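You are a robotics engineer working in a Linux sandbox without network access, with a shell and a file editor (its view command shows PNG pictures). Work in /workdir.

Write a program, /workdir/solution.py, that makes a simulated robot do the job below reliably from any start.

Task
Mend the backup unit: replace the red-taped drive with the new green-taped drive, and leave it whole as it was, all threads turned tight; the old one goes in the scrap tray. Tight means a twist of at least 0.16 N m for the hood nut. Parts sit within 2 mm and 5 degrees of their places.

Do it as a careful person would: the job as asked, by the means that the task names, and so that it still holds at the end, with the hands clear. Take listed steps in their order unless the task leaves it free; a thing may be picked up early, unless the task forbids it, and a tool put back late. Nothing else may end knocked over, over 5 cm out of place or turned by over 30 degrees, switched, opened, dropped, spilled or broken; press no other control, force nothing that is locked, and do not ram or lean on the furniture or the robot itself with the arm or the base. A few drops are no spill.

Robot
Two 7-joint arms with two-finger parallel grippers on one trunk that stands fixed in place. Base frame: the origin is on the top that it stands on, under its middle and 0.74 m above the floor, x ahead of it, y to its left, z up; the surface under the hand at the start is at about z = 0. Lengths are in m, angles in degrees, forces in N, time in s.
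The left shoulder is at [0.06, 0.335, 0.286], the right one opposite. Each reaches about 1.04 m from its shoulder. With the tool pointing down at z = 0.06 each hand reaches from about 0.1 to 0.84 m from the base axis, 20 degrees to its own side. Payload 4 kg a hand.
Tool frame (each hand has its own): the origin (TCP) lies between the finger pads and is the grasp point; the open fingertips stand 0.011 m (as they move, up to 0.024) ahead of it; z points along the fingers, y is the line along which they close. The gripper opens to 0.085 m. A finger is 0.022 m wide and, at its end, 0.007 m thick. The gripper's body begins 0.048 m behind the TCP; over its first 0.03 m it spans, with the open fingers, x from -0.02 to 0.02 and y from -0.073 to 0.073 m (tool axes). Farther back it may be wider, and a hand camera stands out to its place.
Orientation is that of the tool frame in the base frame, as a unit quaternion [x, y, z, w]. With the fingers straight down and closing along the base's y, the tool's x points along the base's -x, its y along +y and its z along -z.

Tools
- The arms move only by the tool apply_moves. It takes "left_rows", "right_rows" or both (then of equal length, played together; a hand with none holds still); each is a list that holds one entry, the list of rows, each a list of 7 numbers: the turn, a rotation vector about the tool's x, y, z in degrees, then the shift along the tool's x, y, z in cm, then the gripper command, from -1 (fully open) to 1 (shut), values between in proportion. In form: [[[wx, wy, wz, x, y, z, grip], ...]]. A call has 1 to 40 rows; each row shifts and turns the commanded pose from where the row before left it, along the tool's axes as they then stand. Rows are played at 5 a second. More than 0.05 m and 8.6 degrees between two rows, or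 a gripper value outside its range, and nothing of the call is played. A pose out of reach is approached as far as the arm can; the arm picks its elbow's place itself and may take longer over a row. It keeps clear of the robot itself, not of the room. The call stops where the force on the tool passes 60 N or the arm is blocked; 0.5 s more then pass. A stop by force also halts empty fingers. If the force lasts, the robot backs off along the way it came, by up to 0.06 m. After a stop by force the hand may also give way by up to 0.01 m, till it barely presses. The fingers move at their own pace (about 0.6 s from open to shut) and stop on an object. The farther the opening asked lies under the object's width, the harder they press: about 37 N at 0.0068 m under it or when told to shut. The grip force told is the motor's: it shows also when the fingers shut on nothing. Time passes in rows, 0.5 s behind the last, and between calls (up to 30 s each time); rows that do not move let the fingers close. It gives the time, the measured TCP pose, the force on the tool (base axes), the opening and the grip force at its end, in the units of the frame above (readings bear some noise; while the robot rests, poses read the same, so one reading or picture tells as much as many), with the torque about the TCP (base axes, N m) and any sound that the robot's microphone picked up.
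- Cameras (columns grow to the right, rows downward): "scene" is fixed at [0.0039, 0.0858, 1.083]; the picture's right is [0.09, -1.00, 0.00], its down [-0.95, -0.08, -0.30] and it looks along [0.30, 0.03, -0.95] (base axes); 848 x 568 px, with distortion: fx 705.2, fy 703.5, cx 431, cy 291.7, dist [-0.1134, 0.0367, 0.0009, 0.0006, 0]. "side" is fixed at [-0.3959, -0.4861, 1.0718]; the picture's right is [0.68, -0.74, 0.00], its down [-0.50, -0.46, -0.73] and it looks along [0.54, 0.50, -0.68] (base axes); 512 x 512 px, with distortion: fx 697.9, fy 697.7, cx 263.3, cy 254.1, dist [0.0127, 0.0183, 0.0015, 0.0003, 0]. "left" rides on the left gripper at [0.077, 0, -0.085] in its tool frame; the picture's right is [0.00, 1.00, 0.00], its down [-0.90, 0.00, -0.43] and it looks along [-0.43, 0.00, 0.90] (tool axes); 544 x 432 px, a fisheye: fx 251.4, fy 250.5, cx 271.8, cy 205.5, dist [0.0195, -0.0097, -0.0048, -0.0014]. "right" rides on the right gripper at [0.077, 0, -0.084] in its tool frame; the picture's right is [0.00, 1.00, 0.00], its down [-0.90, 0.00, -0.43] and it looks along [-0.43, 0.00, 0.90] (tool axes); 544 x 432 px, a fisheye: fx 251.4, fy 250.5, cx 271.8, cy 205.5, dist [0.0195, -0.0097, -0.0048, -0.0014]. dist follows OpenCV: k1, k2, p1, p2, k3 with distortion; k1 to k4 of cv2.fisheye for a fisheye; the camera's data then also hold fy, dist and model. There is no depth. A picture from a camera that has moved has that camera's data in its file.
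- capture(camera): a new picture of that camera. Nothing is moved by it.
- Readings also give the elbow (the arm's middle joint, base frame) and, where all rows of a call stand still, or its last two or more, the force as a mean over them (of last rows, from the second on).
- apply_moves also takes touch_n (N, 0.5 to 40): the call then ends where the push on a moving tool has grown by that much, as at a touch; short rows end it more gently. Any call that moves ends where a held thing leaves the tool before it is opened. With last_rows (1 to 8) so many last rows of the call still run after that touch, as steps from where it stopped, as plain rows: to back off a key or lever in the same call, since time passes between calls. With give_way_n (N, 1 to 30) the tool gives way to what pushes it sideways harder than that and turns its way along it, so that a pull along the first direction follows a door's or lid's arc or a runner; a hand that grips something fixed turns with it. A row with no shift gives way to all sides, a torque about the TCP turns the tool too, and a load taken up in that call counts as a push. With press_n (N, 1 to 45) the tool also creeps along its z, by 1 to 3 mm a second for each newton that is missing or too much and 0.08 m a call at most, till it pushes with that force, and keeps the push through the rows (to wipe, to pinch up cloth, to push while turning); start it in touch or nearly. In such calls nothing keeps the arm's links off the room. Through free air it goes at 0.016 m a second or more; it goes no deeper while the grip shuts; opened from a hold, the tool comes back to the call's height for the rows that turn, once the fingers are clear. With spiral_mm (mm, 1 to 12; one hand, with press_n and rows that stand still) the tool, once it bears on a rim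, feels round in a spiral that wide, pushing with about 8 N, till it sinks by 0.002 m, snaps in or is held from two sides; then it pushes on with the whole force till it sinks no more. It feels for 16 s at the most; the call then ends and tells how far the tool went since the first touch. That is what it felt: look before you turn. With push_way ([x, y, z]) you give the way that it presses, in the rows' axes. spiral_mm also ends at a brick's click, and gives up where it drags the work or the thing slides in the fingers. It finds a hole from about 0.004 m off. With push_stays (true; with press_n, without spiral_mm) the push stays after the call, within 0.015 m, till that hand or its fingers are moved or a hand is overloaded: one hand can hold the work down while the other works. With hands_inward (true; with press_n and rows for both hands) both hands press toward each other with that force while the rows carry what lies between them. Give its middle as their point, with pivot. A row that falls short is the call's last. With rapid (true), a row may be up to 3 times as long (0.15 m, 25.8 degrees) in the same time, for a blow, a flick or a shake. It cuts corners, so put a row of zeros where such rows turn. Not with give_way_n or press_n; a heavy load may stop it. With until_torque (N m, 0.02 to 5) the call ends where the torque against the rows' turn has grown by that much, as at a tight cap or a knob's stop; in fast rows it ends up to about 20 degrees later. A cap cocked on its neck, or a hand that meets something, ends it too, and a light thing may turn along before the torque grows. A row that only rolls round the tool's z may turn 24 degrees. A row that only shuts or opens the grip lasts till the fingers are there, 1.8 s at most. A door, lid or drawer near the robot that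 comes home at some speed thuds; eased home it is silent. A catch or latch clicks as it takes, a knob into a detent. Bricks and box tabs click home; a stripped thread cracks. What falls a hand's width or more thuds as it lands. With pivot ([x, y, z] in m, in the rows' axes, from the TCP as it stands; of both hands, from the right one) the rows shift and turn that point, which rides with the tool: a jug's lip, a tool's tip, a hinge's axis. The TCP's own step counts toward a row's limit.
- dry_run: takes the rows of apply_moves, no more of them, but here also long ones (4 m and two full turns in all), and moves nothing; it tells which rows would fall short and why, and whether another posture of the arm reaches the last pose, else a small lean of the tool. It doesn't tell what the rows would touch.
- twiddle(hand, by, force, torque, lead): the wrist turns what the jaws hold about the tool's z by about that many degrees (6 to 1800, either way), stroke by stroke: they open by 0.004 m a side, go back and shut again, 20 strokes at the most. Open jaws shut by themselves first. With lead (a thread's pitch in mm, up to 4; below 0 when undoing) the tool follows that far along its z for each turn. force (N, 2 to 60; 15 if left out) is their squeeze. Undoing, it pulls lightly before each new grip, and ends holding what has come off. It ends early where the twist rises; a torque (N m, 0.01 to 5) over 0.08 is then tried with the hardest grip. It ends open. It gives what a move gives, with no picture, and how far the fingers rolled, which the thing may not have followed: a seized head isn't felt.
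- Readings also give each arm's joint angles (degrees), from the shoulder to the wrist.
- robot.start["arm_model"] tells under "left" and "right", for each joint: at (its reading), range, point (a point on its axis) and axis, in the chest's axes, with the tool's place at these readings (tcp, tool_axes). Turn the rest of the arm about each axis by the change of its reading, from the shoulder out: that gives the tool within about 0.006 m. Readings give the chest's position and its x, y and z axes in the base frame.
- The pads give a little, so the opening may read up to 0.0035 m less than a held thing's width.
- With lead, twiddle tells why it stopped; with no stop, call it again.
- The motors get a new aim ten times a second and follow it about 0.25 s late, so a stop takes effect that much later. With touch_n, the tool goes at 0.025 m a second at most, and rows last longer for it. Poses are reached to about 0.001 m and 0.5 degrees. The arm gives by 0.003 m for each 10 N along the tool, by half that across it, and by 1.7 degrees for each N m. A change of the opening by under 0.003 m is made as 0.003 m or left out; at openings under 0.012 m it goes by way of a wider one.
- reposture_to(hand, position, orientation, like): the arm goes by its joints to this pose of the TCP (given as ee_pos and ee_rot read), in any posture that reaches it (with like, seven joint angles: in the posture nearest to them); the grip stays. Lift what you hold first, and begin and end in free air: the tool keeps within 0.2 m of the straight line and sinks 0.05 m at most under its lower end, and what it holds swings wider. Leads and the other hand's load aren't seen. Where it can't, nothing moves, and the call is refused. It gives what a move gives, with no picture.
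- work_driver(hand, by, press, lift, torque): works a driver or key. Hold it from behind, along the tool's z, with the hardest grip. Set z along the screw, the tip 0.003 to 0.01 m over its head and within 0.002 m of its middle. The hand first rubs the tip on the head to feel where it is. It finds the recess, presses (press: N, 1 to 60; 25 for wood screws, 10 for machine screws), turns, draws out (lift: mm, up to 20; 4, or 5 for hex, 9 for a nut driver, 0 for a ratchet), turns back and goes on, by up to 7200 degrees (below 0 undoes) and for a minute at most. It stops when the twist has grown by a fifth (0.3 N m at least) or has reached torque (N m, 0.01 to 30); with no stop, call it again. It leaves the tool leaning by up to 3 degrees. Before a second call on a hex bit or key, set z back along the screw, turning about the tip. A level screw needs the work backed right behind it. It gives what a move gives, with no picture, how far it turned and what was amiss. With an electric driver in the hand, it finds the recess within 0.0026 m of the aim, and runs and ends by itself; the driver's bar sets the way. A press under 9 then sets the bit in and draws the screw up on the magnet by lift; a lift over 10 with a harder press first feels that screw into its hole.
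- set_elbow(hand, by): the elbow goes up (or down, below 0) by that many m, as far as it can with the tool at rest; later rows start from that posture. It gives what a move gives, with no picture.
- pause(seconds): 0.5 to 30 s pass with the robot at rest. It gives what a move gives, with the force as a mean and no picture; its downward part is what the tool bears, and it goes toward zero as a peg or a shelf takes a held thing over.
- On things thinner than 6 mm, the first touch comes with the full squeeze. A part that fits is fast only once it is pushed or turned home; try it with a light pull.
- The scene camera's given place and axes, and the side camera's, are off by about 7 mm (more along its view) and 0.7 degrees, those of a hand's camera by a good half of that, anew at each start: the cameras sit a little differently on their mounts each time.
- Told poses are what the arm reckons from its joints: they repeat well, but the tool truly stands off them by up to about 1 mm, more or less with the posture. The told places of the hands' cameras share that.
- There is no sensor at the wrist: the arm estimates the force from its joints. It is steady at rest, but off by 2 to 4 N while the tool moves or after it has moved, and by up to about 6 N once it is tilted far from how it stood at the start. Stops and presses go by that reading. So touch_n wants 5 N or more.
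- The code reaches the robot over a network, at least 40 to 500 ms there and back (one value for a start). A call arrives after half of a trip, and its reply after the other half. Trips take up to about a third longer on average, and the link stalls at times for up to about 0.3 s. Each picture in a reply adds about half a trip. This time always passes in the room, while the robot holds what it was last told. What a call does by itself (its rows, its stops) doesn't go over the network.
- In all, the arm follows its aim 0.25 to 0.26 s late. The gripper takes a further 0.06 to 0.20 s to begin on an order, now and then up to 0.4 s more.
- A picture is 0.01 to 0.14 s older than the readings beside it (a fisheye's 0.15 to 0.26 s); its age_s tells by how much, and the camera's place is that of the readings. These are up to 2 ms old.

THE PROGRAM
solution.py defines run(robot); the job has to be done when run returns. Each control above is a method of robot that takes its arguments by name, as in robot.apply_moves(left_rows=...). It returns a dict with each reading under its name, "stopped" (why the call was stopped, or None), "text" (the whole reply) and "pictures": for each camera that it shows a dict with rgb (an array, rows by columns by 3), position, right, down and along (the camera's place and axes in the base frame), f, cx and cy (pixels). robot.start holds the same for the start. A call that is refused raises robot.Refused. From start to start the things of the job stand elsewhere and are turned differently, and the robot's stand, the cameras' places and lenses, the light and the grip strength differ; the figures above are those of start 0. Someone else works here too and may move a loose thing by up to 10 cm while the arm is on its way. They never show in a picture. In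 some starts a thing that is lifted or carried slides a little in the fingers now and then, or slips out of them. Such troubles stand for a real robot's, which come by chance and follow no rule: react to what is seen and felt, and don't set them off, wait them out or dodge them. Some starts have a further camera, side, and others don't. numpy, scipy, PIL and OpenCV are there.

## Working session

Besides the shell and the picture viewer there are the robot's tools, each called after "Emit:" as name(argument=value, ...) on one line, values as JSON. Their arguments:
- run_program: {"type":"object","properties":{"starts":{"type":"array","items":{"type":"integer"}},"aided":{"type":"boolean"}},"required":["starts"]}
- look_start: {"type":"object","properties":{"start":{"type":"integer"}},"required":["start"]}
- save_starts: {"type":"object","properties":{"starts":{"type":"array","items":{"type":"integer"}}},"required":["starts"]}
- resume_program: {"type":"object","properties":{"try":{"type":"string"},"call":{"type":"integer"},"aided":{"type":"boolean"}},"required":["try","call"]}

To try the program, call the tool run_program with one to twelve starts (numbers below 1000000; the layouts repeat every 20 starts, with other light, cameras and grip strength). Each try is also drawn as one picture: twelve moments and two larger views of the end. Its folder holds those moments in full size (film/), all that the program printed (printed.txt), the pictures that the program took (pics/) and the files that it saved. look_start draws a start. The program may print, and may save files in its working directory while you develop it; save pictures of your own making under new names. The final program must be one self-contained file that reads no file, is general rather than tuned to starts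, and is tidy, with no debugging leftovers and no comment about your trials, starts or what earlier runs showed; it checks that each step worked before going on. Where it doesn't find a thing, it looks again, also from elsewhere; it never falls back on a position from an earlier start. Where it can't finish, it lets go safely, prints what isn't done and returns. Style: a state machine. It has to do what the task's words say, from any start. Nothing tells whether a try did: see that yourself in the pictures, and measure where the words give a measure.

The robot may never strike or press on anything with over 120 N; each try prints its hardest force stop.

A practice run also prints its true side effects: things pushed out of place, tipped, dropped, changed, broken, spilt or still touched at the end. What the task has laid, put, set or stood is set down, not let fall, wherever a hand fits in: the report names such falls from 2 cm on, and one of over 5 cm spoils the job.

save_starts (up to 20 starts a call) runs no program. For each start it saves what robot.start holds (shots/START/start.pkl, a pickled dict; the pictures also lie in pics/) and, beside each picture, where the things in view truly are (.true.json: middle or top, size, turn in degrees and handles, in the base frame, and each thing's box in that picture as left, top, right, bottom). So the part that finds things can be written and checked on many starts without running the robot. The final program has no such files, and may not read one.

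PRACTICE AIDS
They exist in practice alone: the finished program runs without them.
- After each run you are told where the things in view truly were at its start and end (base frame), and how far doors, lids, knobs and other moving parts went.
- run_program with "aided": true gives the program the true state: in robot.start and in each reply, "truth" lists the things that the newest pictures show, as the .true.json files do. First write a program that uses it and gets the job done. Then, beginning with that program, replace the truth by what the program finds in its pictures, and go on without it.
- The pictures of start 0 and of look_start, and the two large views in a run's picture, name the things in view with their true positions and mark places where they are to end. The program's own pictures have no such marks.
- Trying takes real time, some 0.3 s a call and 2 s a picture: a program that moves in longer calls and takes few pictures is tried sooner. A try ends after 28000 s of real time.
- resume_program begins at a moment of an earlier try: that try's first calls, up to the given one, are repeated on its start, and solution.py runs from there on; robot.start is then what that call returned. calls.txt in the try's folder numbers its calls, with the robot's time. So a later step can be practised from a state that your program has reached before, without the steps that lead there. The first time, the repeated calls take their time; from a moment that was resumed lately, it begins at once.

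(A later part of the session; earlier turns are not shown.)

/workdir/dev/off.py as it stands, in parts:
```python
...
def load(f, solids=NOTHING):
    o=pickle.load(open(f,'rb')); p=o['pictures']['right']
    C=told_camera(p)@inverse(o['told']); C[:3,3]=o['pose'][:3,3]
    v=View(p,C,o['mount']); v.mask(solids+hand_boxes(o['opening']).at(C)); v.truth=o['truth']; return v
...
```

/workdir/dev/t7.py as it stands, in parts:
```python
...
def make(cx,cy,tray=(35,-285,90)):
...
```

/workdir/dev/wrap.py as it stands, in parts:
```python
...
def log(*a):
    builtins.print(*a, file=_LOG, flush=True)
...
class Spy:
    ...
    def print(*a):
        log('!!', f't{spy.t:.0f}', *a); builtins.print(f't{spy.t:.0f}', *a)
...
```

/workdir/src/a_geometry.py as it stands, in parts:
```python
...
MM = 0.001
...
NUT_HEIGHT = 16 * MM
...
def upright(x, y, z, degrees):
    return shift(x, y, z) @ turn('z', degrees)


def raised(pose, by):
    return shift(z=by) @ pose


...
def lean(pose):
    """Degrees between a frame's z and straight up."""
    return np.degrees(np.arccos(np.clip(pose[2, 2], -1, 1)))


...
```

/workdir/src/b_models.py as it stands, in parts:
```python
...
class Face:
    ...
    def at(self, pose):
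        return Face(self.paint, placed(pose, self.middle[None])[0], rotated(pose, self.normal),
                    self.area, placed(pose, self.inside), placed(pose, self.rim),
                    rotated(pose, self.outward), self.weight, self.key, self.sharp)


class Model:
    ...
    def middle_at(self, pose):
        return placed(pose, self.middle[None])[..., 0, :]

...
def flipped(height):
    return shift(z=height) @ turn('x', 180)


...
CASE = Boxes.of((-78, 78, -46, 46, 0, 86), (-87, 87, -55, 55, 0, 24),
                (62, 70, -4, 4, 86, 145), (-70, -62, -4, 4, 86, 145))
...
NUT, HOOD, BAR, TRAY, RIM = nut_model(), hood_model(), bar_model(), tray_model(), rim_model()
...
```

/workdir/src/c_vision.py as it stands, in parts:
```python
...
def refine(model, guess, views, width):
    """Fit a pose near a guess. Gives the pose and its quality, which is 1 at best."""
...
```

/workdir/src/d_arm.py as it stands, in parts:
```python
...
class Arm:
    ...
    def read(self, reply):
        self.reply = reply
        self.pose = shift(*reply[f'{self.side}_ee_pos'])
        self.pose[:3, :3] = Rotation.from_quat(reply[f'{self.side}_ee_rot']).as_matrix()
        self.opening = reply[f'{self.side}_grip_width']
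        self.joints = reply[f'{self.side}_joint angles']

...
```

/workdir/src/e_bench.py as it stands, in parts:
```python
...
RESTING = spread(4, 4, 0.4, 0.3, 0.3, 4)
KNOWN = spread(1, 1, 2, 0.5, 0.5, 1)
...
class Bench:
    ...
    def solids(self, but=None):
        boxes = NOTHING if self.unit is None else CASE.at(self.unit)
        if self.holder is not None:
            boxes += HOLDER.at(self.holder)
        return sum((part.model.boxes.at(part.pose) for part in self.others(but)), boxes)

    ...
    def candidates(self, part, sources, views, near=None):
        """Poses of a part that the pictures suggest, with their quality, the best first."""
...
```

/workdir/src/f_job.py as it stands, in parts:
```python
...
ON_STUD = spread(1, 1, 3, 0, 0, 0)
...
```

```bash
cd /workdir && cat src/f_job.py
```

```text
# ---------------------------------------------------------------- the job

THREAD_PITCH = 0.8  # mm
THREAD_LENGTH = 5 * MM
ON_STUD = spread(1, 1, 3, 0, 0, 0)
TIGHT, FIRM = 0.19, 0.3  # N m: the twist that has to be felt, and the one that is tried for on top
PLUG_PUSH = (30, 42)  # N
ATTEMPTS = 8
CALIBRATION_LOOKS = (  # camera swing, height, and how far the tool stands back from the unit's middle
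    (0, 0.20, 0.045), (-45, 0.19, 0.04), (-85, 0.19, 0.03), (-85, 0.28, 0.0), (0, 0.19, 0.085),
    (0, 0.19, 0.0), (45, 0.19, 0.04), (85, 0.19, 0.03), (85, 0.28, 0.0))


class State(Enum):
    GET_READY = auto()
    FIND_UNIT = auto()
    CALIBRATE_CAMERA = auto()
    SURVEY_BOARD = auto()
    REMOVE_RIGHT_NUT = auto()
    REMOVE_LEFT_NUT = auto()
    REMOVE_HOOD = auto()
    REMOVE_BAR = auto()
    SCRAP_OLD_DRIVE = auto()
    FIT_NEW_DRIVE = auto()
    FIT_BAR = auto()
    FIT_HOOD = auto()
    FIT_LEFT_NUT = auto()
    FIT_RIGHT_NUT = auto()
    CHECK_RESULT = auto()
    DONE = auto()
    RECOVER = auto()


class Job:
    """The state machine. Each state has a method of its name, which raises Mishap unless it worked."""

    def __init__(self, robot):
        self.robot = robot
        self.arm = Arm(robot, 'right')
        self.bench = Bench(self.arm)
        self.views = []

    def run(self):
        step = state = State.GET_READY
        failures = dict.fromkeys(State, 0)
        while state is not State.DONE and failures[step] < ATTEMPTS:
            try:
                getattr(self, state.name.lower())()
            except (Mishap, self.robot.Refused) as mishap:
                print(f'{self.words(state)}: {mishap}')
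                failures[step] += 1
                state = State.RECOVER
            else:
                if state is not State.RECOVER:
                    step = State(step.value + 1)
                state = State.RECOVER if any(part.lost for part in self.bench.parts) else step
        self.leave()
        left = [self.words(State(number)) for number in range(step.value, State.DONE.value)]
        print('Not done: ' + ', '.join(left) if left else 'The backup unit is mended.')

    @staticmethod
    def words(state):
        return state.name.lower().replace('_', ' ')

    # ---- getting to know the place

    def get_ready(self):
        """Swing the left arm out to the side, and lift the right one above everything."""
        idle = Arm(self.robot, 'left')
        high = raised(idle.pose, max(0.0, 0.36 - idle.pose[2, 3]))
        rest = upright(*SHOULDERS['left'][:2], 0.4, 70) @ shift(x=0.44) @ FINGERS_DOWN
        try:
            idle.go(high, rest @ turn('z', bearing(high, 'left') - facing(high)))
        except OutOfReach:
            idle.unwind(rest)
        self.arm.go(column(self.arm.aim, SURVEY_HEIGHT + 0.02)[-1])
        if abs(self.arm.joints[2]) > 90:
            self.arm.unwind(self.arm.aim)

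    def board_middle(self):
        """Roughly where the fixed cameras see the teal board."""
        ticks = np.arange(-0.8, 0.8, 0.01)
        grid = np.dstack(np.meshgrid(ticks[ticks > 0.05], ticks, BOARD_TOP)).reshape(-1, 3)
        teal = np.zeros(len(grid), bool)
        for name in {'scene', 'side'} & set(self.robot.start['pictures']):
            picture = self.robot.capture(camera=name)['pictures'][name]
            teal |= View(picture, np.eye(4), told_camera(picture)).bare(grid)[1]
        return np.median(grid[teal], axis=0) if teal.any() else self.arm.pose[:3, 3]

    def find_unit(self):
        middle = self.board_middle()
        for x, y in ((0, 0), (-0.08, -0.15), (-0.08, 0.15), (0.1, 0.15), (0.1, -0.15), (0, -0.35), (0, 0.35)):
            view = self.bench.look_at(middle + [x, y, 0], height=SURVEY_HEIGHT + 0.02, back=0.05)
            if not self.views:
                self.arm.order(self.robot.set_elbow, by=0.3)
            self.views.append(view)
            for guess in best_apart(CLOSED_UNIT, guesses(CLOSED_UNIT, [view], 0.0, CLOSED_UNIT.rests), [view], 4):
                pose, quality = refine(CLOSED_UNIT, guess, [view], spread(5, 5, 6, 0, 0, 6))
                if quality > 0.62:
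                    self.place_unit(upright(*pose[:2, 3], 0, wrapped(2 * heading(pose), 180) / 2))
                    return
        raise Mishap('the backup unit is not in sight')

    def place_unit(self, unit, closed=True):
        """Take note of the unit's pose, and of the seats that go with it."""
        bench = self.bench
        if bench.new_drive.seat is not None:
            bench.new_drive.seat = unit @ inverse(bench.unit) @ bench.new_drive.seat
        bench.unit = unit
        bench.hood.seat, bench.bar.seat = raised(unit, HOOD_SEAT), raised(unit, BAR_SEAT)
        for nut, side in zip(bench.nuts, (-1, 1)):
            nut.seat = unit @ shift(side * STUD_X, 0, NUT_SEAT)
        for part in (bench.hood, *bench.nuts) if closed else ():
            part.pose = part.seat

    def calibrate_camera(self):
        """Learn how the camera truly sits on the hand from looks at the two nuts."""
        bench, arm, sightings, miss = self.bench, self.arm, [], np.inf
        for swing, height, back in CALIBRATION_LOOKS:
            view = bench.look_at(bench.unit[:3, 3], swing=swing, height=height, back=back)
            view.mask(hand_boxes(arm.opening).at(view.carrier))
            self.views.append(view)
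            sightings += nut_sightings(bench.unit, view)
            if sightings:
                arm.mount, unit, miss = calibrated(arm.told_mount, bench.unit, sightings)
                self.place_unit(unit)
        if len(sightings) < 8 or miss > 0.6:
            raise Mishap('the looks at the unit do not agree')

    def survey_board(self):
        """Map the board, find the tray and the new drive, and choose where the parts will wait."""
        bench = self.bench
        for along in (0.12, -0.05, -0.22):
            self.views.append(bench.look_at(placed(bench.unit, np.array([[along, -0.07, 0]]))[0], height=SURVEY_HEIGHT))
        for view in self.views:
            view.frame = view.carrier @ self.arm.mount
        bench.board = Board(bench.unit, self.views)
        bench.fence = bench.board.fence
        for part in (bench.tray, bench.new_drive):
            bench.search(part, self.arm.pose[:3, 3] * [1, 1, 0])
        bench.holder = raised(bench.new_drive.pose, -bench.new_drive.pose[2, 3])
        bench.new_drive.spot = bench.new_drive.pose
        for part in (bench.hood, bench.bar, *bench.nuts):
            handy = (spot for spare in (35 * MM, 10 * MM) for spot in bench.spots(part, part.seat[:3, 3])
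                     if self.handy(part, spot, spare))
            part.spot = next(handy, None)
        bench.new_drive.spot = None

    def handy(self, part, spot, spare):
        """Whether the hand has ample room, and reach to spare, to leave a part at a spot."""
        grip = part.grips[0]
        tool = spot @ grip.tool
        taken = sum((other.model.boxes.at(other.spot) for other in self.bench.parts if other.spot is not None),
                    self.bench.obstacles(part) + self.bench.fence)
        return in_reach(tool, spare) and hand_boxes(grip.opening).at(tool).gap(taken) > AMPLE + MM

    # ---- taking apart

    def put_aside(self, part):
        bench = self.bench
        if bench.hold or not self.stands_aside(part):
            bench.move_to_board(part)
        if not self.stands_aside(part):
            raise Mishap(f'the {part.name} does not stand aside')
        part.spot = None

    def stands_aside(self, part):
        bench, boxes = self.bench, part.model.boxes.at(part.pose)
        return (abs(boxes.bottom() - BOARD_TOP) < 3 * MM and part.tilt() < 10
                and boxes.gap(CASE.at(bench.unit)) > 10 * MM and bench.board.overhang(boxes.corners()).max() == 0)

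    def remove_nut(self, nut):
        """Take a nut off. One that has fallen into a narrow place beside the unit can wait there."""
        bench = self.bench
        bench.find(nut, ON_STUD)
        if nut.offset(nut.seat)[0] < 4 * MM:
            self.unscrew(nut)
        if bench.hold or bench.on_unit(nut) or bench.holds(nut, nut.pose):
            self.put_aside(nut)

    def reach_round(self, nut, height):
        """Bring the open fingers round a nut on its stud, as for a nut that high above its seat."""
        nut.pose = raised(nut.seat, height)
        hold = Hold(nut, nut.pose, NUT_GRIPS[0])
        self.bench.hover(hold)
        self.bench.approach(hold)
        return hold

    def twist(self, tool, by, torque):
        """Set the tool back on the stud's axis, then turn the nut. Gives the reason why that stopped."""
        self.arm.settle(upright(*tool[:3, 3], facing(self.arm.aim)) @ FINGERS_DOWN)
        return self.arm.order(self.robot.twiddle, by=by, force=37, torque=torque,
                              lead=THREAD_PITCH if by > 0 else -THREAD_PITCH)

    def pulls_free(self, hold):
        """Try a nut with a light pull."""
        self.arm.open_to(0.0)
        if self.arm.feel(raised(self.arm.aim, 8 * MM)):
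            self.arm.open_to(hold.grip.opening)
            return False
        return True

    def unscrew(self, nut):
        first = np.clip(nut.offset(nut.seat)[1], 0, THREAD_LENGTH)
        hold = self.reach_round(nut, first)
        for turns in range(0, 14, 2):
            risen = min(turns * THREAD_PITCH * MM, THREAD_LENGTH - first)
            may_be_loose = first > 3 * MM or turns >= 8
            if (may_be_loose and self.pulls_free(hold)
                    or 'come off' in self.twist(raised(hold.tool, risen), -720, 2 * FIRM)):
                self.arm.asked_opening = 0.0
                self.bench.check_grip(hold)
                self.arm.open_to(0.0)
                self.bench.gauge(CARRIED)
                return
        raise Mishap(f'the {nut.name} does not come off')

    def remove_right_nut(self):
        self.remove_nut(self.bench.nuts[0])

    def remove_left_nut(self):
        self.remove_nut(self.bench.nuts[1])

    def remove_hood(self):
        self.bench.find(self.bench.hood)
        self.put_aside(self.bench.hood)

    def remove_bar(self):
        bar = self.bench.bar
        if bar.pose is None:
            bar.pose = bar.seat
        self.bench.find(bar)
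        self.put_aside(bar)

    def measure_case(self):
        """Measure the open case anew, by its rim."""
        bench = self.bench
        views = [bench.look_at(bench.unit[:3, 3], swing=swing, height=0.2) for swing in (-90, 0)]
        for view in views:
            view.mask(bench.obstacles() + bench.hand().at(view.carrier))
        pose, quality = refine(RIM, bench.unit, views, spread(1.5, 1.5, 0.5, 0, 0, 1))
        if quality > GOOD_FIT:
            self.place_unit(upright(*pose[:2, 3], 0, heading(pose)), closed=False)

    def tray_floor(self):
        tray = self.bench.tray.pose
        return upright(*tray[:2, 3], BOARD_TOP + TRAY_FLOOR, heading(tray))

    def in_tray(self):
        corners = OLD_DRIVE.boxes.at(inverse(self.tray_floor()) @ self.bench.old_drive.pose).corners()
        return (np.abs(corners) < TRAY.boxes.corners().max(0)).all()

    def find_bay(self):
        """Find the old drive in the open case; its place is the new drive's seat."""
        bench, drive = self.bench, self.bench.old_drive
        self.measure_case()
        bench.search(drive)
        if abs(drive.pose[2, 3] - BAY_FLOOR) > 3 * MM or lean(drive.pose) > 3:
            drive.pose = None
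            raise Mishap('the red-taped drive is not seen in its bay')
        quarter_turns = round(wrapped(heading(drive.pose) - heading(bench.unit)) / 90)
        bench.new_drive.seat = upright(*drive.pose[:2, 3], BAY_FLOOR, heading(bench.unit) + 90 * quarter_turns)

    def scrap_old_drive(self):
        bench, drive = self.bench, self.bench.old_drive
        bench.find(bench.tray)
        if drive.pose is None:
            self.find_bay()
        else:
            bench.find(drive)
        if not self.in_tray():
            self.move_old_drive()
        if not self.in_tray():
            raise Mishap('the red-taped drive does not lie in the tray yet')

    def move_old_drive(self):
        """Bring the old drive into the tray if it can be taken as it lies, else set it right first."""
        bench, drive = self.bench, self.bench.old_drive
        holds = bench.holds(drive, drive.pose, top_only=True) if drive.tilt() < 45 else []
        from_top = next((hold for hold in holds if self.arm.can_reach(hold.tool)), None)
        lying = [self.tray_floor() @ OLD_DRIVE.resting(rest, angle, 0.0)
                 for angle in (0, 180) for rest in OLD_DRIVE.rests[1:3]]
        plan = (from_top, None) if from_top else bench.plan(drive, lying, SNUG)
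        if not plan:
            bench.move_to_board(drive)
            return
        bench.take(plan[0])
        bench.lift()
        if from_top:
            self.tip_into_tray()
        else:
            bench.set_down(plan[1])
        bench.find(bench.tray)
        bench.find(drive, spread(10, 8, 0.5, 0.5, 0.5, 8))

    def tipping_arcs(self):
        """Ways to stand the held drive's foot in the tray and let it turn in the fingers until it lies.

        Each is a list of tool poses, with the pose in which the drive ends.
        """
        hold = self.bench.hold
        tips = placed(inverse(hold.in_hand), fingertip(hold.grip.width) * UP[None])[0, 2]
        pinch = np.array([[0, 0, (tips + DRIVE_LENGTH) / 2]])
        pinch_in_hand = placed(hold.in_hand, pinch)[0]
        for last_lean, side, way in itertools.product((0, 22, 35), (0, 180), (0, 180)):
            foot = self.tray_floor() @ turn('z', way) @ shift(x=DRIVE_LENGTH / 2)
            arc = []
            for share in np.linspace(0, 1, 18):
                drive = foot @ turn('y', -22 - 58 * share) @ shift(x=5 * MM)
                tool = foot @ turn('y', -22 - (last_lean - 22) * share) @ FINGERS_DOWN @ turn('z', side)
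                tool[:3, 3] = placed(drive, pinch)[0] - rotated(tool, pinch_in_hand)
                arc.append(tool)
            lying = foot @ turn('y', -90) @ shift(x=5 * MM)
            yield arc, lying @ turn('z', 0 if (arc[0] @ hold.in_hand)[:3, 1] @ foot[:3, 1] > 0 else 180)

    def tip_into_tray(self):
        bench, arm = self.bench, self.arm
        bench.travel(bench.clear_above(arm.aim))
        bench.gauge(CARRIED)
        obstacles, hand = bench.obstacles(), hand_boxes(79 * MM)
        arcs = [(arc, lying) for arc, lying in self.tipping_arcs()
                if all(in_reach(tool) and hand.at(tool).gap(obstacles) > -MM for tool in arc)]
        if not arcs:
            raise Mishap('there is no room to lay the drive in the tray')
        arc, lying = min(arcs, key=lambda option: abs(wrapped(facing(option[0][0]) - 90)) // 60)
        bench.travel(raised(arc[0], APPROACH))
        bench.check_grip(bench.hold)
        if not bench.still_there(bench.tray):
            return self.tip_into_tray()
        bench.touch_down(arc[0])
        early = arm.pose[2, 3] - arc[0][2, 3]
        arm.go(*[raised(tool, early * (1 - share)) for tool, share in zip(arc, np.linspace(0, 1, len(arc)))])
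        bench.release(79 * MM)
        bench.old_drive.pose = lying
        bench.withdraw()

    # ---- putting together

    def seated(self, part, height=1.5 * MM):
        aside, above, tilt = part.offset(part.seat)
        return aside < 2 * MM and above < height and tilt < 4

    def fit(self, part, entry, home):
        """Fit a part unless it is found on its seat already."""
        bench = self.bench
        if part.offset(part.seat)[0] < 4 * MM:
            bench.find(part, KNOWN)
            if self.seated(part, home):
                return
        bench.fit(part, entry, home)
        bench.withdraw()
        bench.find(part, KNOWN)
        if not self.seated(part, home):
            raise Mishap(f'the {part.name} is not on its seat')

    def fit_new_drive(self):
        bench, arm, drive = self.bench, self.arm, self.bench.new_drive
        self.fit(drive, entry=66 * MM, home=5 * MM)
        on_top = drive.seat @ Grip(0, DRIVE_LENGTH / MM, 0, 0, 0).tool
        on_top = on_top @ turn('z', 0 if abs(wrapped(facing(on_top) - 90)) < 90 else 180)
        arm.asked_opening = 0.0
        bench.travel(raised(on_top, CLEARANCE))
        if not arm.feel(raised(on_top, -7 * MM)):
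            raise Mishap('the fingers did not meet the top of the drive')
        for force in PLUG_PUSH:
            if not arm.heard('snap'):
                arm.press(force, rows=6)
        bench.withdraw()
        bench.find(drive, KNOWN)
        if not self.seated(drive):
            raise Mishap('the new drive is not home')

    def fit_bar(self):
        self.measure_case()
        self.fit(self.bench.bar, entry=STUD_TOP - BAR_SEAT, home=2.5 * MM)

    def fit_hood(self):
        self.fit(self.bench.hood, entry=14 * MM, home=2.5 * MM)

    def tighten(self, tool):
        """Run a nut down. Tells whether it is tight; weak fingers may slip before it is firm."""
        for _ in range(6):
            if 'rose to the torque' in self.twist(tool, 720, TIGHT):
                self.twist(tool, 45, FIRM)
                if 'rose to the torque' in self.twist(tool, 90, TIGHT):
                    return True
        return False

    def fit_nut(self, nut):
        bench = self.bench
        self.fit(nut, entry=STUD_TOP - NUT_SEAT, home=8.5 * MM)
        hold = self.reach_round(nut, 2 * MM)
        tight = self.tighten(hold.tool)
        self.arm.open_to(hold.grip.opening)
        bench.withdraw()
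        nut.pose = nut.seat
        bench.find(nut, ON_STUD)
        if not (tight and self.seated(nut, 2 * MM)):
            raise Mishap(f'the {nut.name} is not tight')

    def fit_left_nut(self):
        self.fit_nut(self.bench.nuts[1])

    def fit_right_nut(self):
        self.fit_nut(self.bench.nuts[0])

    def check_result(self):
        """The old drive has to lie in the tray still."""
        self.scrap_old_drive()

    # ---- after a mishap

    def recover(self):
        """Empty the hand safely, then find whatever is not known to be in its place."""
        bench, arm = self.bench, self.arm
        if bench.hold and abs(arm.opening - bench.hold.grip.width) > 4.5 * MM:
            part, bench.hold = bench.hold.part, None
            part.pose, part.lost = shift(*arm.pose[:2, 3]), True
        if bench.hold:
            bench.gauge(SWUNG)
            bench.move_to_board(bench.hold.part)
        elif bench.board is not None:
            bench.withdraw()
        for part in bench.parts:
            if part.lost:
                bench.search(part)

    def leave(self):
        """Put down what is still held, and take the hand clear."""
        arm = self.arm
        for move in (lambda: self.bench.hold and arm.feel(raised(arm.aim, -arm.aim[2, 3]), STEADY),
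                     lambda: arm.open_to(min(arm.opening + 15 * MM, FULL_OPENING)),
                     lambda: arm.go(within_reach(raised(arm.aim, max(0.0, SURVEY_HEIGHT - arm.aim[2, 3]))))):
            try:
                move()
            except (Mishap, self.robot.Refused) as mishap:
                print(f'leaving: {mishap}')


def run(robot):
    Job(robot).run()
```

```bash
cd /workdir && ls dev; cat dev/t9.py; echo ------; cat dev/t7.py; echo ------; cat dev/off.py; echo -----; cat dev/drops.py; echo ----; cat dev/wrap.py; echo; cat lg.py; cat dev/t11.py
```

```text
base.py
drops.py
e1.py
e10.py
e11.py
e12.py
e13.py
e14.py
e2.py
e3.py
e4.py
e5.py
e6.py
e7.py
e8.py
e9.py
kin.py
mounts.pkl
mounts2.pkl
off.py
stop_survey.py
t1.py
t10.py
t11.py
t2.py
t3.py
t4.py
t5.py
t6.py
t7.py
t8.py
t9.py
v1.py
v2.py
v3.py
v4.py
wrap.py
exec(open('/workdir/dev/t7.py').read().split("if __name__")[0])
job=make(.24,.1); b=job.bench; b.new_drive.pose=None; b.nuts[0].pose=upright(.390,-.1057,.008,0); b.nuts[1].lost=True
V=[load('runs/018_start15/p087.pkl',b.solids(b.nuts[1]))]
t0=time.time(); print([(fm(p),round(float(q),2)) for p,q in b.candidates(b.nuts[1],V,V)],time.time()-t0)
------
# parking on synthetic layouts
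exec(open('/workdir/dev/off.py').read())
class FakeArm:
    opening=asked_opening=FULL_OPENING
def make(cx,cy,tray=(35,-285,90)):
    job=Job.__new__(Job); job.arm=FakeArm(); b=job.bench=Bench(job.arm)
    job.place_unit(upright(cx,cy,0,90))
    b.tray.pose=upright(cx+tray[0]*MM,cy+tray[1]*MM,BOARD_TOP,tray[2]); b.new_drive.pose=upright(cx+.035,cy-.15,BOARD_TOP,90)
    b.holder=raised(b.new_drive.pose,-BOARD_TOP)
    class V:
        paints=np.zeros((2,1,len(PAINTS))); paints[1,0,0]=1
        def bare(s,P):
            ok=(P[...,0]>cx-.085)&(P[...,0]<cx+.195)&(abs(P[...,1]-cy)<.38)
            S=b.solids()
            for f,h in zip(S.frames,S.halves):
                l=placed(inverse(f),P); ok&=~(np.abs(l[...,:2])<h[:2]+.003).all(-1)
            return ok,ok
    b.board=Board(b.unit,[V()]); b.fence=b.board.fence
    return job
def park(job):
    b=job.bench; b.new_drive.spot=b.new_drive.pose
    for part in (b.hood,b.bar,*b.nuts):
        part.spot=next((spot for spare in (35*MM,10*MM) for spot in b.spots(part,part.seat[:3,3]) if job.handy(part,spot,spare)),None)
    b.new_drive.spot=None
if __name__=='__main__':
  for cx in (.24,.29):
    for cy in (0,.05,.1,.15,.2):
      for tray in ((35,-285,90),)+(((-2,-242,9),) if cy==.15 else ()):
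        job=make(cx,cy,tray); t=time.time(); park(job); b=job.bench
        print(cx,cy,'%.1fs'%(time.time()-t),[None if p.spot is None else '%d %d h%d'%(*((p.spot[:2,3]-[cx,cy])*1000),heading(p.spot)) for p in (b.hood,b.bar,*b.nuts)])
------
import pickle,glob,time,sys
exec(''.join(open(f).read() for f in sorted(glob.glob('/workdir/src/[a-f]_*.py'))))
np.set_printoptions(precision=2,suppress=True,linewidth=170)
def fm(p): return '(%.1f %.1f %.1f h%.1f l%.1f)' % (*(p[:3, 3] * 1000), heading(p), lean(p))
def load(f, solids=NOTHING):
    o=pickle.load(open(f,'rb')); p=o['pictures']['right']
    C=told_camera(p)@inverse(o['told']); C[:3,3]=o['pose'][:3,3]
    v=View(p,C,o['mount']); v.mask(solids+hand_boxes(o['opening']).at(C)); v.truth=o['truth']; return v
def draw(v,model,pose,k=3,reach=1.5e-3,pad=25):
    im=cv2.resize(v.picture['rgb'][:,:,::-1].copy(),None,fx=k,fy=k,interpolation=cv2.INTER_CUBIC); P=[]
    for f in model.faces:
        g=f.at(pose)
        if f.sharp and g.normal@normalised(v.origin-g.middle)>0.22:
            for q,s in zip(v.project(g.rim),v.lookup(g.rim)[2]):
                cv2.circle(im,tuple(np.rint((q+.5)*k-.5).astype(int)),1,(255,0,255) if s else (255,0,0),-1); P.append(q)
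    for q in find_edges(model,pose,v,reach)[1]: cv2.circle(im,tuple(np.rint((q+.5)*k-.5).astype(int)),1,(0,255,0),-1)
    P=np.array(P); a=np.maximum((P.min(0)-pad)*k,0).astype(int); b=((P.max(0)+pad)*k).astype(int)
    return im[a[1]:b[1],a[0]:b[0]]
def sheet(L,f='a.png'):
    h=max(i.shape[0] for i in L); cv2.imwrite(f,np.hstack([cv2.copyMakeBorder(i,0,h-i.shape[0],0,4,0) for i in L]))
-----
def DEV(job, spy, hook):
    """Lets parts go in mid carry, to practise the recoveries."""
    rng = np.random.default_rng(int(spy.start['pictures']['scene']['rgb'].astype(np.int64).sum()))
    b, arm = job.bench, job.arm
    S = dict(armed=False, state='', done=set())
    for st in State:
        if st not in (State.DONE, State.RECOVER): hook(job, st.name.lower(), before=lambda st=st: S.update(state=st.name))
    def arm_it():
        S['armed'] = S['state'] not in S['done'] and rng.random() < CHANCE.get(S['state'], 0.5)
        S['done'].add(S['state']); S['skip'] = rng.integers(0, 2) if S['state'] == 'SCRAP_OLD_DRIVE' else 0
    hook(b, 'lift', after=lambda r: arm_it())
    play = arm.play
    def dropping(rows, **options):
        if S['armed'] and b.hold and not options and len(rows) >= 4:
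            if S['skip']:
                S['skip'] -= 1; return play(rows)
            S['armed'] = False
            k = int(rng.integers(1, min(len(rows), 34) - 1)); g = 1 - 2 * min(b.hold.grip.width + 0.012, 0.085) / 0.085
            play(rows[:k] + [r[:6] + [g] for r in rows[k:k + 3]] + [[0] * 6 + [g]] * 2 + [[0] * 6 + [1]] * 4)
            arm.aim = arm.pose
            log('  DROP', b.hold.part.name, fm(arm.pose))
            raise Mishap('DROPPED')
        return play(rows, **options)
    arm.play = dropping
    job.tighten = lambda tool: True
    seated = job.seated
    job.seated = lambda part, height=1.5 * MM: seated(part, 8.5 * MM if part in b.nuts else height)
CHANCE = dict(SCRAP_OLD_DRIVE=0.7, FIT_NEW_DRIVE=0.8, REMOVE_RIGHT_NUT=0.4, REMOVE_LEFT_NUT=0.4, FIT_LEFT_NUT=0.6, FIT_RIGHT_NUT=0.6)
----


# ======== development wrapper (never part of the final file)
import pickle, sys, time, traceback, builtins
_LOG = None
def log(*a):
    builtins.print(*a, file=_LOG, flush=True)
def fm(p):
    return '(%.1f %.1f %.1f h%.1f l%.1f)' % (*(p[:3, 3] * 1000), heading(p), lean(p))
def p_near(o, s): return s.job.bench.tray.pose is not None and np.linalg.norm(s.job.bench.tray.pose[:2, 3] - o['right_ee_pos'][:2]) < 0.06 and o['right_ee_pos'][2] < 0.1
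class Spy:
    def __init__(s, robot):
        s.r = robot; s.start = robot.start; s.Refused = robot.Refused; s.n = 0; s.calls = 0; s.t = 0; s.truth = {}; s.job = None; s.last = robot.start; s.things = []
    def __getattr__(s, name):
        def call(**k):
            s.calls += 1
            o = getattr(s.r, name)(**k)
            s.things = o.get('truth', getattr(s, 'things', []))
            if name == 'capture':
                s.n += 1
                if k['camera'] == 'right' and s.job:
                    pickle.dump(dict(pictures=o['pictures'], truth=o.get('truth', []), pose=s.job.arm.pose, mount=s.job.arm.mount, told=s.job.arm.told_mount, opening=s.job.arm.opening), open('p%03d.pkl' % s.n, 'wb'))
                return o
            if name == 'dry_run':
                if 'every row is in reach' not in o['text']: log('    dry', o['text'][:200].replace('\n', ' '))
                return o
            s.t = o['t']
            extra = [l[:230] for l in o['text'].split('\n') if not l.startswith(('left_', 'right_', 'chest', 't:', 'head', 'left joints', 'right joints', 'strokes'))]
            if s.job and s.job.bench.old_drive.pose is not None and p_near(o, s): extra.append(str([(t['centre'], t['yaw'], t['tilt']) for t in s.things if t['name'] == 'red-taped drive']))
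            opts = {a: b for a, b in k.items() if not a.endswith('rows') and a != 'hand'}
            p = np.array(o['right_ee_pos']) * 1000; F = o['right_ft_force']
            log(f"    #{s.calls} t{s.t:.0f} {name[:5]} {opts or ''} p=({p[0]:.1f} {p[1]:.1f} {p[2]:.1f}) w={o['right_grip_width']*1000:.1f}/{o['right_grip_force']:.0f} F=({F[0]:.0f} {F[1]:.0f} {F[2]:.0f}) j7={o['right_joint angles'][6]:.0f} {' | '.join(extra)}")
            return o
        return call
NAMES = {'right hood nut': 'hood nut', 'left hood nut': 'hood nut', 'hood': 'black hood', 'retaining bar': 'bar'}
def vs_truth(spy, part):
    if part.pose is None: return 'None'
    m = part.middle(); n = NAMES.get(part.name, part.name)
    c = [t for t in getattr(spy, 'things', []) if n in t['name'] and 'centre' in t]
    s = fm(part.pose)
    if c:
        t = min(c, key=lambda t: np.linalg.norm(m - t['centre']))
        s += ' err=(%.1f %.1f %.1f) true yaw %s tilt %s' % (*((m - t['centre']) * 1000), t.get('yaw'), t.get('tilt'))
    return s
_plain_run = run
def run(robot):
    global _LOG, refine, print
    _LOG = open('log.txt', 'w'); spy = Spy(robot); job = Job(spy); spy.job = job
    plain_refine = refine; Q = []
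    def refine(model, pose, views, width):
        r = plain_refine(model, pose, views, width); Q.append(r[1]); return r
    def print(*a):
        log('!!', f't{spy.t:.0f}', *a); builtins.print(f't{spy.t:.0f}', *a)
    def hook(obj, name, after=None, before=None):
        f = getattr(obj, name)
        def g(*a, **k):
            if before: before(*a)
            r = f(*a, **k)
            if after: after(r, *a)
            return r
        setattr(obj, name, g)
    b = job.bench
    for st in State:
        if st is not State.DONE: hook(job, st.name.lower(), before=lambda st=st: log('==', st.name, f't{spy.t:.0f} #{spy.calls}', [p.name for p in b.parts if p.lost] or ''))
    hook(b, 'find', lambda r, p, *a: log(f'  find p{spy.n}', p.name, 'q=%.2f' % Q[-1], vs_truth(spy, p)))
    hook(b, 'search', lambda r, p, *a: log(f'  searched p{spy.n}', p.name, vs_truth(spy, p)), lambda p, *a: log(f'  SEARCH p{spy.n}', p.name, 'q=%.2f' % Q[-1]))
    hook(b, 'candidates', lambda r, p, *a: log(f'   cands p{spy.n}', [(fm(x), round(float(q), 2)) for x, q in r[:3]]))
    hook(b, 'gauge', lambda r, *a: log(f'  gauge p{spy.n}', 'q=%.2f' % Q[-1], 'in hand', fm(FINGERS_DOWN @ b.hold.in_hand), vs_truth(spy, b.hold.part)))
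    hook(b, 'still_there', lambda r, p: log(f'  there p{spy.n}', p.name, 'q=%.2f' % Q[-1], r, vs_truth(spy, p)))
    hook(b, 'drag', before=lambda p: log('  DRAG', p.name))
    hook(b, 'take', before=lambda h: log('  take', h.part.name, h.part.grips.index(h.grip), fm(h.tool)))
    hook(job, 'place_unit', lambda r, u, *a: log('  unit', fm(u), 'q=%.2f' % Q[-1]) if b.board is not None else None)
    hook(job, 'calibrate_camera', lambda r: log('  unit', fm(b.unit)))
    hook(job, 'survey_board', lambda r: log('  board', b.board.low, b.board.high, [(p.name, fm(p.spot)) for p in b.parts if p.spot is not None]))
    if 'DEV' in globals(): DEV(job, spy, hook)
    try:
        job.run()
    except Exception:
        log(traceback.format_exc()); builtins.print("CRASH", traceback.format_exc().splitlines()[-1][:150])

import sys,re
# lg.py run start from_t to_t [calls]
L=open(f'/workdir/runs/{sys.argv[1]}_start{sys.argv[2]}/log.txt').read().split('\n'); t=0; a,b=int(sys.argv[3]),int(sys.argv[4]); calls=len(sys.argv)>5
for l in L:
    m=re.search(r'(?:#\d+|!!|== \w+) t(\d+)',l)
    if m: t=int(m[1])
    if a<=t<=b and (calls or not l.startswith('    #')):
        l=l.replace('apply ','').replace("{'touch_n': 7.0}",'T').replace('right hand out of reach, approached as far as the arm can','OOR').replace(' (right hand): the force on the tool changed by as much as was asked; the commanded pose now lies',' TOUCH').replace('-taped drive','').replace(' (1 is at the shoulder)','').replace("'",'')
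        print(re.sub(r'(\d)\.\d\b(?!\d)',r'\1',l.strip())[:170] if not calls or not l.startswith('    #') else re.sub(r'(\d)\.\d\b(?!\d)',r'\1',l.strip())[:150])
exec(open('/workdir/dev/off.py').read())
def crop(f,p,r=34,k=5):
    v=load(f); c=np.rint(v.project(np.array([p])*MM)[0]).astype(int)
    im=cv2.copyMakeBorder(v.picture['rgb'][:,:,::-1],r,r,r,r,0)[c[1]:c[1]+2*r,c[0]:c[0]+2*r]
    im=cv2.resize(im,None,fx=k,fy=k,interpolation=cv2.INTER_CUBIC); cv2.putText(im,f[-8:-4],(4,16),0,.6,(255,255,255),1); return im
if __name__=='__main__':
  R='runs/025_start127/p%03d.pkl'
  rows=[[crop(R%n,(235,163,16)) for n in (107,108,109,110)],[crop(R%n,p) for n,p in ((33,(298,143,16)),(37,(298,143,16)),(114,(290,65,145)),(115,(290,65,145)))],
   [crop(R%n,p) for n,p in ((26,(446,-116,16)),(27,(446,-116,16)),(28,(290,66,145)),(29,(290,66,145)))]]
  cv2.imwrite('a.png',np.vstack([np.hstack(r) for r in rows]))
```

```bash
cd /workdir && python3 lg.py 025 127 0 9999 | grep -n -E "cands|searched|find p|!!|DRAG|take" | head -90 | cut -c1-150
```

```text
7:cands p16 [((324 -284 8 h90 l0), 1), ((324 -284 8 h-89 l0), 1), ((324 -284 8 h-89 l0), 1)]
8:cands p18 [((323 -284 7 h-89 l0), 0.99), ((323 -284 7 h90 l0), 0.98), ((323 -284 7 h90 l0), 0.98)]
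9:searched p18 scrap tray (323 -284 7 h-89 l0)
11:cands p19 [((324 -150 8 h89 l0), 0.64), ((310 -125 8 h133 l0), 0.55), ((295 -130 8 h-165 l0), 0.54)]
12:cands p21 [((324 -150 8 h90 l0), 0.89), ((324 -150 8 h90 l0), 0.89), ((324 -150 8 h90 l0), 0.89)]
13:searched p21 green (324 -150 8 h90 l0)
16:find p23 right hood nut q=0.98 (289 -66 133 h90 l0)
19:find p27 right hood nut q=0.96 (445 -115 8 h90 l0)
21:find p29 left hood nut q=0.97 (289 65 133 h90 l0)
23:!! t584 remove left nut: the part slipped out of the fingers
26:cands p31 [((302 141 8 h135 l0), 0.62), ((302 141 8 h-77 l0), 0), ((302 141 8 h-167 l0), 0)]
27:cands p33 [((293 144 19 h-9 l89), 0.68), ((293 143 19 h-5 l89), 0.65), ((303 142 7 h135 l0), 0.57)]
28:searched p33 left hood nut (293 144 19 h-9 l89)
31:cands p36 [((304 142 8 h43 l0), 0.61), ((304 142 8 h45 l0), 0.59), ((304 142 8 h-150 l0), 0.58)]
32:cands p38 [((293 143 19 h-4 l89), 0.63), ((293 144 19 h-8 l89), 0.61), ((302 142 7 h42 l0), 0.55)]
33:searched p38 left hood nut (293 143 19 h-4 l89)
34:find p38 left hood nut q=0.51 (293 143 19 h-4 l89)
36:find p40 hood q=0.83 (289 -0 86 h90 l0)
37:take hood 0 (289 -0 160 h90 l179)
41:find p45 hood q=0.79 (413 -4 7 h90 l0)
43:find p47 retaining bar q=0.99 (289 -0 120 h90 l0)
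44:take retaining bar 2 (289 -25 145 h90 l179)
48:find p52 retaining bar q=0.99 (292 188 7 h0 l0)
50:find p54 scrap tray q=0.94 (323 -284 7 h-89 l0)
53:cands p57 [((289 -15 20 h90 l0), 0.96), ((289 -15 20 h90 l0), 0.96), ((289 -15 20 h90 l0), 0.96)]
54:cands p59 [((289 -15 20 h90 l0), 0.89), ((289 -15 20 h90 l0), 0.89), ((289 -15 20 h89 l0), 0.88)]
55:searched p59 red (289 -15 20 h90 l0)
56:take red 0 (289 -15 107 h90 l180)
61:find p65 scrap tray q=0.67 (323 -283 6 h-89 l0)
62:find p67 red q=0.82 (324 -242 16 h85 l89)
64:find p69 green q=0.80 (325 -149 8 h90 l0)
65:take green 0 (324 -150 95 h90 l179)
70:find p75 green q=0.74 (289 -12 20 h90 l1)
71:find p77 green q=0.72 (289 -12 20 h90 l1)
74:find p81 retaining bar q=0.98 (292 188 7 h0 l0)
75:take retaining bar 1 (267 188 33 h-179 l180)
80:find p87 retaining bar q=1.00 (289 -0 120 h90 l0)
82:find p89 hood q=0.88 (414 -4 7 h90 l0)
83:take hood 0 (414 -4 82 h90 l179)
88:find p95 hood q=0.85 (288 -1 85 h90 l0)
91:cands p98 [((302 142 8 h-37 l0), 0.65), ((302 142 8 h-127 l0), 0.65), ((302 142 8 h52 l0), 0.65)]
92:cands p100 [((293 144 19 h-8 l89), 0.65), ((293 143 19 h-3 l89), 0.61), ((302 142 7 h132 l0), 0)]
93:searched p100 left hood nut (293 144 19 h-8 l89)
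94:find p100 left hood nut q=0.58 (293 144 19 h-8 l89)
95:DRAG left hood nut
97:cands p101 [((304 158 8 h-56 l0), 0.64), ((304 158 8 h123 l0), 0.64), ((304 158 8 h-146 l0), 0.64)]
98:cands p103 [((294 161 19 h-10 l89), 0.62), ((294 160 19 h-3 l89), 0.61), ((304 159 7 h-51 l0), 0.58)]
99:searched p103 left hood nut (294 161 19 h-10 l89)
100:find p103 left hood nut q=0.58 (294 161 19 h-10 l89)
101:take left hood nut 4 (320 157 34 h170 l135)
105:find p108 left hood nut q=0.81 (235 163 7 h-179 l0)
106:take left hood nut 0 (235 163 34 h-14 l180)
112:find p115 left hood nut q=0.86 (289 65 129 h90 l0)
113:find p117 left hood nut q=0.90 (290 65 130 h90 l0)
114:!! t1386 fit left nut: the left hood nut is not tight
117:find p119 left hood nut q=0.88 (290 65 129 h90 l0)
118:find p121 left hood nut q=0.84 (289 64 129 h90 l0)
119:!! t1776 fit left nut: the left hood nut is not tight
122:find p123 left hood nut q=0.84 (289 64 129 h90 l0)
123:find p125 left hood nut q=0.90 (289 65 129 h90 l0)
124:!! t2170 fit left nut: the left hood nut is not tight
127:find p127 left hood nut q=0.86 (289 65 130 h90 l0)
128:find p129 left hood nut q=0.88 (288 64 129 h90 l0)
129:!! t2560 fit left nut: the left hood nut is not tight
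132:find p131 left hood nut q=0.81 (288 65 130 h90 l0)
133:find p133 left hood nut q=0.90 (289 65 129 h90 l0)
134:!! t2956 fit left nut: the left hood nut is not tight
137:find p135 left hood nut q=0.88 (289 65 129 h90 l0)
138:find p137 left hood nut q=0.89 (289 64 129 h90 l0)
139:!! t3352 fit left nut: the left hood nut is not tight
142:find p139 left hood nut q=0.85 (289 64 129 h90 l0)
143:find p141 left hood nut q=0.91 (289 65 129 h90 l0)
144:!! t3744 fit left nut: the left hood nut is not tight
147:find p143 left hood nut q=0.89 (289 65 129 h90 l0)
148:find p145 left hood nut q=0.89 (288 64 130 h90 l0)
149:!! t4140 fit left nut: the left hood nut is not tight
150:!! t4142 Not done: fit left nut, fit right nut, check result
```

```bash
cd /workdir && cat > dev/t12.py <<'EOF'
exec(open('/workdir/dev/t7.py').read().split("if __name__")[0])
job=make(.29,0); b=job.bench; nut=b.nuts[1]
R='runs/025_start127/p%03d.pkl'
def ax(p): return np.round(p[:3,2],2)
def show(tag,found,t0): print(tag,[(np.round(NUT.middle_at(p)*1000).astype(int).tolist(),int(lean(p)),int(np.degrees(np.arctan2(p[1,2],p[0,2]))),round(float(q),2)) for p,q in found[:5]],'%.1fs'%(time.time()-t0))
b.nuts[0].pose=upright(.446,-.116,.008,0); nut.lost=True
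for ns in ([31],[32],[33],[34],[35],[36],[37],[38],[33,34],[35,36],[37,38]):
    V=[load(R%n,b.solids(nut)) for n in ns]; t0=time.time()
    show(ns,b.candidates(nut,V,V),t0)
EOF
python3 dev/t12.py
```

```text
[31] [([304, 142, 19], 90, 173, 0.7), ([305, 142, 19], 90, 174, 0.69), ([302, 141, 16], 0, -40, 0.6), ([302, 142, 16], 0, -8, 0.58), ([302, 142, 16], 0, -30, 0.58)] 6.2s
[32] [([304, 142, 19], 89, 175, 0.8), ([301, 142, 19], 89, -5, 0.74), ([303, 143, 16], 0, -157, 0.71), ([303, 143, 16], 0, -158, 0.69), ([303, 143, 16], 0, 172, 0.67)] 6.8s
[33] [([304, 142, 18], 89, 175, 0.84), ([304, 142, 20], 90, 176, 0.77), ([306, 142, 16], 0, -63, 0.46), ([306, 142, 16], 0, -26, 0.46), ([303, 142, 16], 179, -118, 0.46)] 4.8s
[34] [([304, 143, 19], 89, 179, 0.81), ([304, 143, 20], 89, -178, 0.76), ([302, 142, 16], 0, -105, 0.56), ([302, 142, 16], 0, -106, 0.54), ([302, 142, 16], 179, 32, 0.52)] 6.6s
[35] [([305, 142, 19], 90, 178, 0.87), ([304, 142, 19], 89, 176, 0.79), ([303, 141, 16], 179, 168, 0.48), ([307, 141, 16], 0, -87, 0.44), ([302, 141, 16], 179, -68, 0.44)] 4.9s
[36] [([305, 143, 18], 90, 173, 0.75), ([304, 142, 19], 90, 173, 0.74), ([304, 142, 16], 179, 173, 0.65), ([304, 142, 16], 179, -175, 0.65), ([304, 143, 16], 0, -44, 0.64)] 7.0s
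[37] [([304, 142, 18], 90, 175, 0.78), ([304, 143, 19], 90, -173, 0.76), ([304, 142, 16], 0, -11, 0.71), ([304, 142, 16], 0, -12, 0.67), ([304, 142, 16], 0, -8, 0.67)] 6.9s
[38] [([304, 143, 18], 89, 176, 0.85), ([304, 143, 20], 89, 176, 0.83), ([302, 142, 16], 0, -71, 0.44), ([303, 141, 16], 179, -158, 0.44), ([303, 142, 16], 0, -82, 0.42)] 6.7s
[33, 34] [([304, 142, 19], 90, 176, 0.81), ([304, 142, 19], 89, 176, 0.77), ([302, 142, 16], 0, -65, 0.56), ([302, 142, 16], 0, -52, 0.55), ([302, 142, 16], 0, -80, 0.53)] 12.9s
[35, 36] [([305, 142, 19], 90, 177, 0.8), ([304, 143, 19], 89, 176, 0.76), ([303, 142, 16], 179, -156, 0.57), ([302, 142, 16], 0, -79, 0.54), ([303, 142, 16], 0, -69, 0.53)] 13.3s
[37, 38] [([304, 143, 19], 89, 174, 0.81), ([304, 143, 19], 89, 176, 0.8), ([303, 142, 16], 0, -127, 0.55), ([303, 142, 16], 0, -115, 0.55), ([303, 142, 16], 0, -114, 0.54)] 14.0s
```

```bash
cd /workdir && cat > dev/t13.py <<'EOF'
exec(open('/workdir/dev/t12.py').read().split("b.nuts[0].pose")[0])
def fit(tag,ns,pose,w,part):
    V=[load(R%n,b.solids(part)) for n in ns]
    out=[]
    for P in (pose,pose@flipped(NUT_HEIGHT)):
        p,q=refine(NUT,P,V,w); out.append((np.round(NUT.middle_at(p)*1000,1).tolist(),int(lean(p)),round(float(q),2)))
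    print(tag,ns,out)
    return V
b.nuts[0].pose=upright(.446,-.116,.008,0); b.new_drive.pose=None
V=fit('upright aside',[26,27],b.nuts[0].pose,RESTING,b.nuts[0]); t0=time.time(); show('c',b.candidates(b.nuts[0],V,V,near=b.nuts[0].pose),t0)
V=fit('upright on stud',[28,29],nut.seat,ON_STUD,nut)
V=fit('upright on stud',[22,23],b.nuts[0].seat,ON_STUD,b.nuts[0]) 
P=upright(.235,.163,.008,0)
V=fit('down aside',[107,108],P,RESTING,nut); t0=time.time(); show('c',b.candidates(nut,V,V,near=P),t0)
V=fit('down aside',[109],P,KNOWN,nut)
V=fit('down on stud',[114,115],nut.seat,ON_STUD,nut)
V=fit('down on stud',[114,115],raised(nut.seat,.005),KNOWN,nut)
V=fit('down on stud',[116,117],nut.seat,ON_STUD,nut)
for ns in ([98],[99,100],[101],[102,103]):
    V=[load(R%n,b.solids(nut)) for n in ns]; t0=time.time()
    show(ns,b.candidates(nut,V,V,near=None if len(ns)==1 else upright(.302,.142 if ns[0]<101 else .16,.008,0)),t0)
EOF
python3 dev/t13.py
```

```text
upright aside [26, 27] [([445.7, -115.9, 16.0], 0, 0.99), ([445.6, -115.8, 16.4], 179, 0.79)]
c [([446, -116, 16], 0, 87, 0.99), ([446, -116, 16], 0, 98, 0.99), ([446, -116, 16], 0, 86, 0.99), ([446, -116, 16], 0, 83, 0.99), ([446, -116, 16], 0, 91, 0.99)] 4.1s
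upright on stud [28, 29] [([289.4, 65.6, 141.4], 0, 1.0), ([289.4, 65.5, 145.1], 180, 0.86)]
upright on stud [22, 23] [([289.6, -66.0, 141.7], 0, 1.0), ([289.5, -66.0, 145.3], 180, 0.89)]
down aside [107, 108] [([235.0, 163.7, 15.5], 0, 0.81), ([235.1, 163.5, 15.8], 179, 0.99)]
c [([235, 164, 16], 179, 157, 0.99), ([235, 164, 16], 179, 145, 0.99), ([235, 164, 15], 0, 61, 0.81), ([235, 164, 15], 0, 53, 0.81), ([235, 164, 16], 0, 48, 0.81)] 4.1s
down aside [109] [([235.8, 163.2, 13.2], 0, 0.75), ([235.2, 163.4, 15.5], 179, 0.99)]
down on stud [114, 115] [([289.3, 65.4, 137.8], 0, 0.85), ([289.3, 65.4, 141.3], 180, 1.0)]
down on stud [114, 115] [([289.2, 65.4, 139.1], 0, 0.8), ([289.3, 65.5, 141.5], 179, 1.0)]
down on stud [116, 117] [([290.1, 65.0, 138.1], 0, 0.9), ([290.1, 65.0, 141.4], 180, 1.0)]
[98] [([304, 142, 19], 90, 177, 0.74), ([304, 142, 19], 89, 178, 0.73), ([303, 142, 16], 0, 22, 0.65), ([304, 142, 16], 0, 61, 0.62), ([304, 142, 16], 0, 10, 0.61)] 5.8s
[99, 100] [([304, 142, 19], 90, 176, 0.81), ([304, 143, 19], 89, -179, 0.8), ([303, 142, 16], 0, 179, 0.6), ([303, 142, 16], 0, 170, 0.59), ([303, 142, 16], 0, 170, 0.59)] 4.1s
[101] [([305, 159, 19], 90, 175, 0.75), ([305, 159, 19], 90, 174, 0.74), ([305, 159, 16], 0, -32, 0.58), ([305, 158, 16], 179, 177, 0.55), ([305, 159, 16], 0, -45, 0.51)] 5.9s
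[102, 103] [([305, 159, 19], 89, 176, 0.82), ([305, 160, 19], 89, 174, 0.81), ([304, 160, 16], 0, 178, 0.58), ([304, 160, 16], 0, -177, 0.58), ([304, 160, 16], 0, -170, 0.57)] 4.1s
```

```bash
cd /workdir && cat > dev/t14.py <<'EOF'
import re,multiprocessing as mp
exec(open('/workdir/dev/t7.py').read().split("if __name__")[0])
def one(a):
    d,n,pose,unit,hood=a
    S=CASE.at(unit)
    try: V=[load('%s/p%03d.pkl'%(d,k),S) for k in (n-1,n)]
    except Exception as e: return None
    w=ON_STUD if pose[2,3]>.1 else RESTING
    return d[5:],n,int(pose[2,3]*1000),[round(float(refine(NUT,P,V,w)[1]),2) for P in (pose,pose@flipped(NUT_HEIGHT))]
jobs=[]
for d in sorted(glob.glob('runs/025_start*')+glob.glob('runs/021_start*')):
    unit=None
    for l in open(d+'/log.txt'):
        m=re.match(r'\s+unit \((\S+) (\S+) \S+ h(\S+) ',l)
        if m: unit=upright(float(m[1])*MM,float(m[2])*MM,0,float(m[3]))
        m=re.match(r'\s+find p(\d+) \w+ hood nut q=(\S+) \((\S+) (\S+) (\S+) h(\S+) l(\S+)\)',l)
        if m and float(m[7])<5 and not (d.endswith('127') and int(m[1])>100): jobs.append((d,int(m[1]),upright(*[float(m[i])*MM for i in (3,4,5)],float(m[6])),unit,None))
with mp.Pool(8) as P: R=[r for r in P.map(one,jobs) if r]
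print(len(R))
for lo,hi in ((0,50),(100,200)):
    S=sorted([r for r in R if lo<=r[2]<hi],key=lambda r:r[3][0]-r[3][1]); print(len(S),S[:6], np.median([r[3][0]-r[3][1] for r in S]))
EOF
nproc; OMP_NUM_THREADS=1 python3 dev/t14.py
```

```text
2
177
80 [('021_start67', 34, 7, [0.82, 0.99]), ('021_start67', 29, 4, [0.92, 0.97]), ('021_start67', 275, 6, [0.97, 0.99]), ('021_start72', 31, 7, [0.54, 0.56]), ('021_start72', 37, 8, [0.54, 0.56]), ('021_start72', 33, 7, [0.54, 0.55])] 0.17000000000000004
97 [('021_start67', 284, 130, [0.85, 0.94]), ('021_start67', 282, 130, [0.85, 0.93]), ('025_start119', 115, 137, [0.96, 0.9]), ('025_start119', 117, 133, [0.95, 0.89]), ('025_start121', 108, 137, [0.95, 0.88]), ('021_start67', 23, 133, [0.97, 0.89])] 0.14
```

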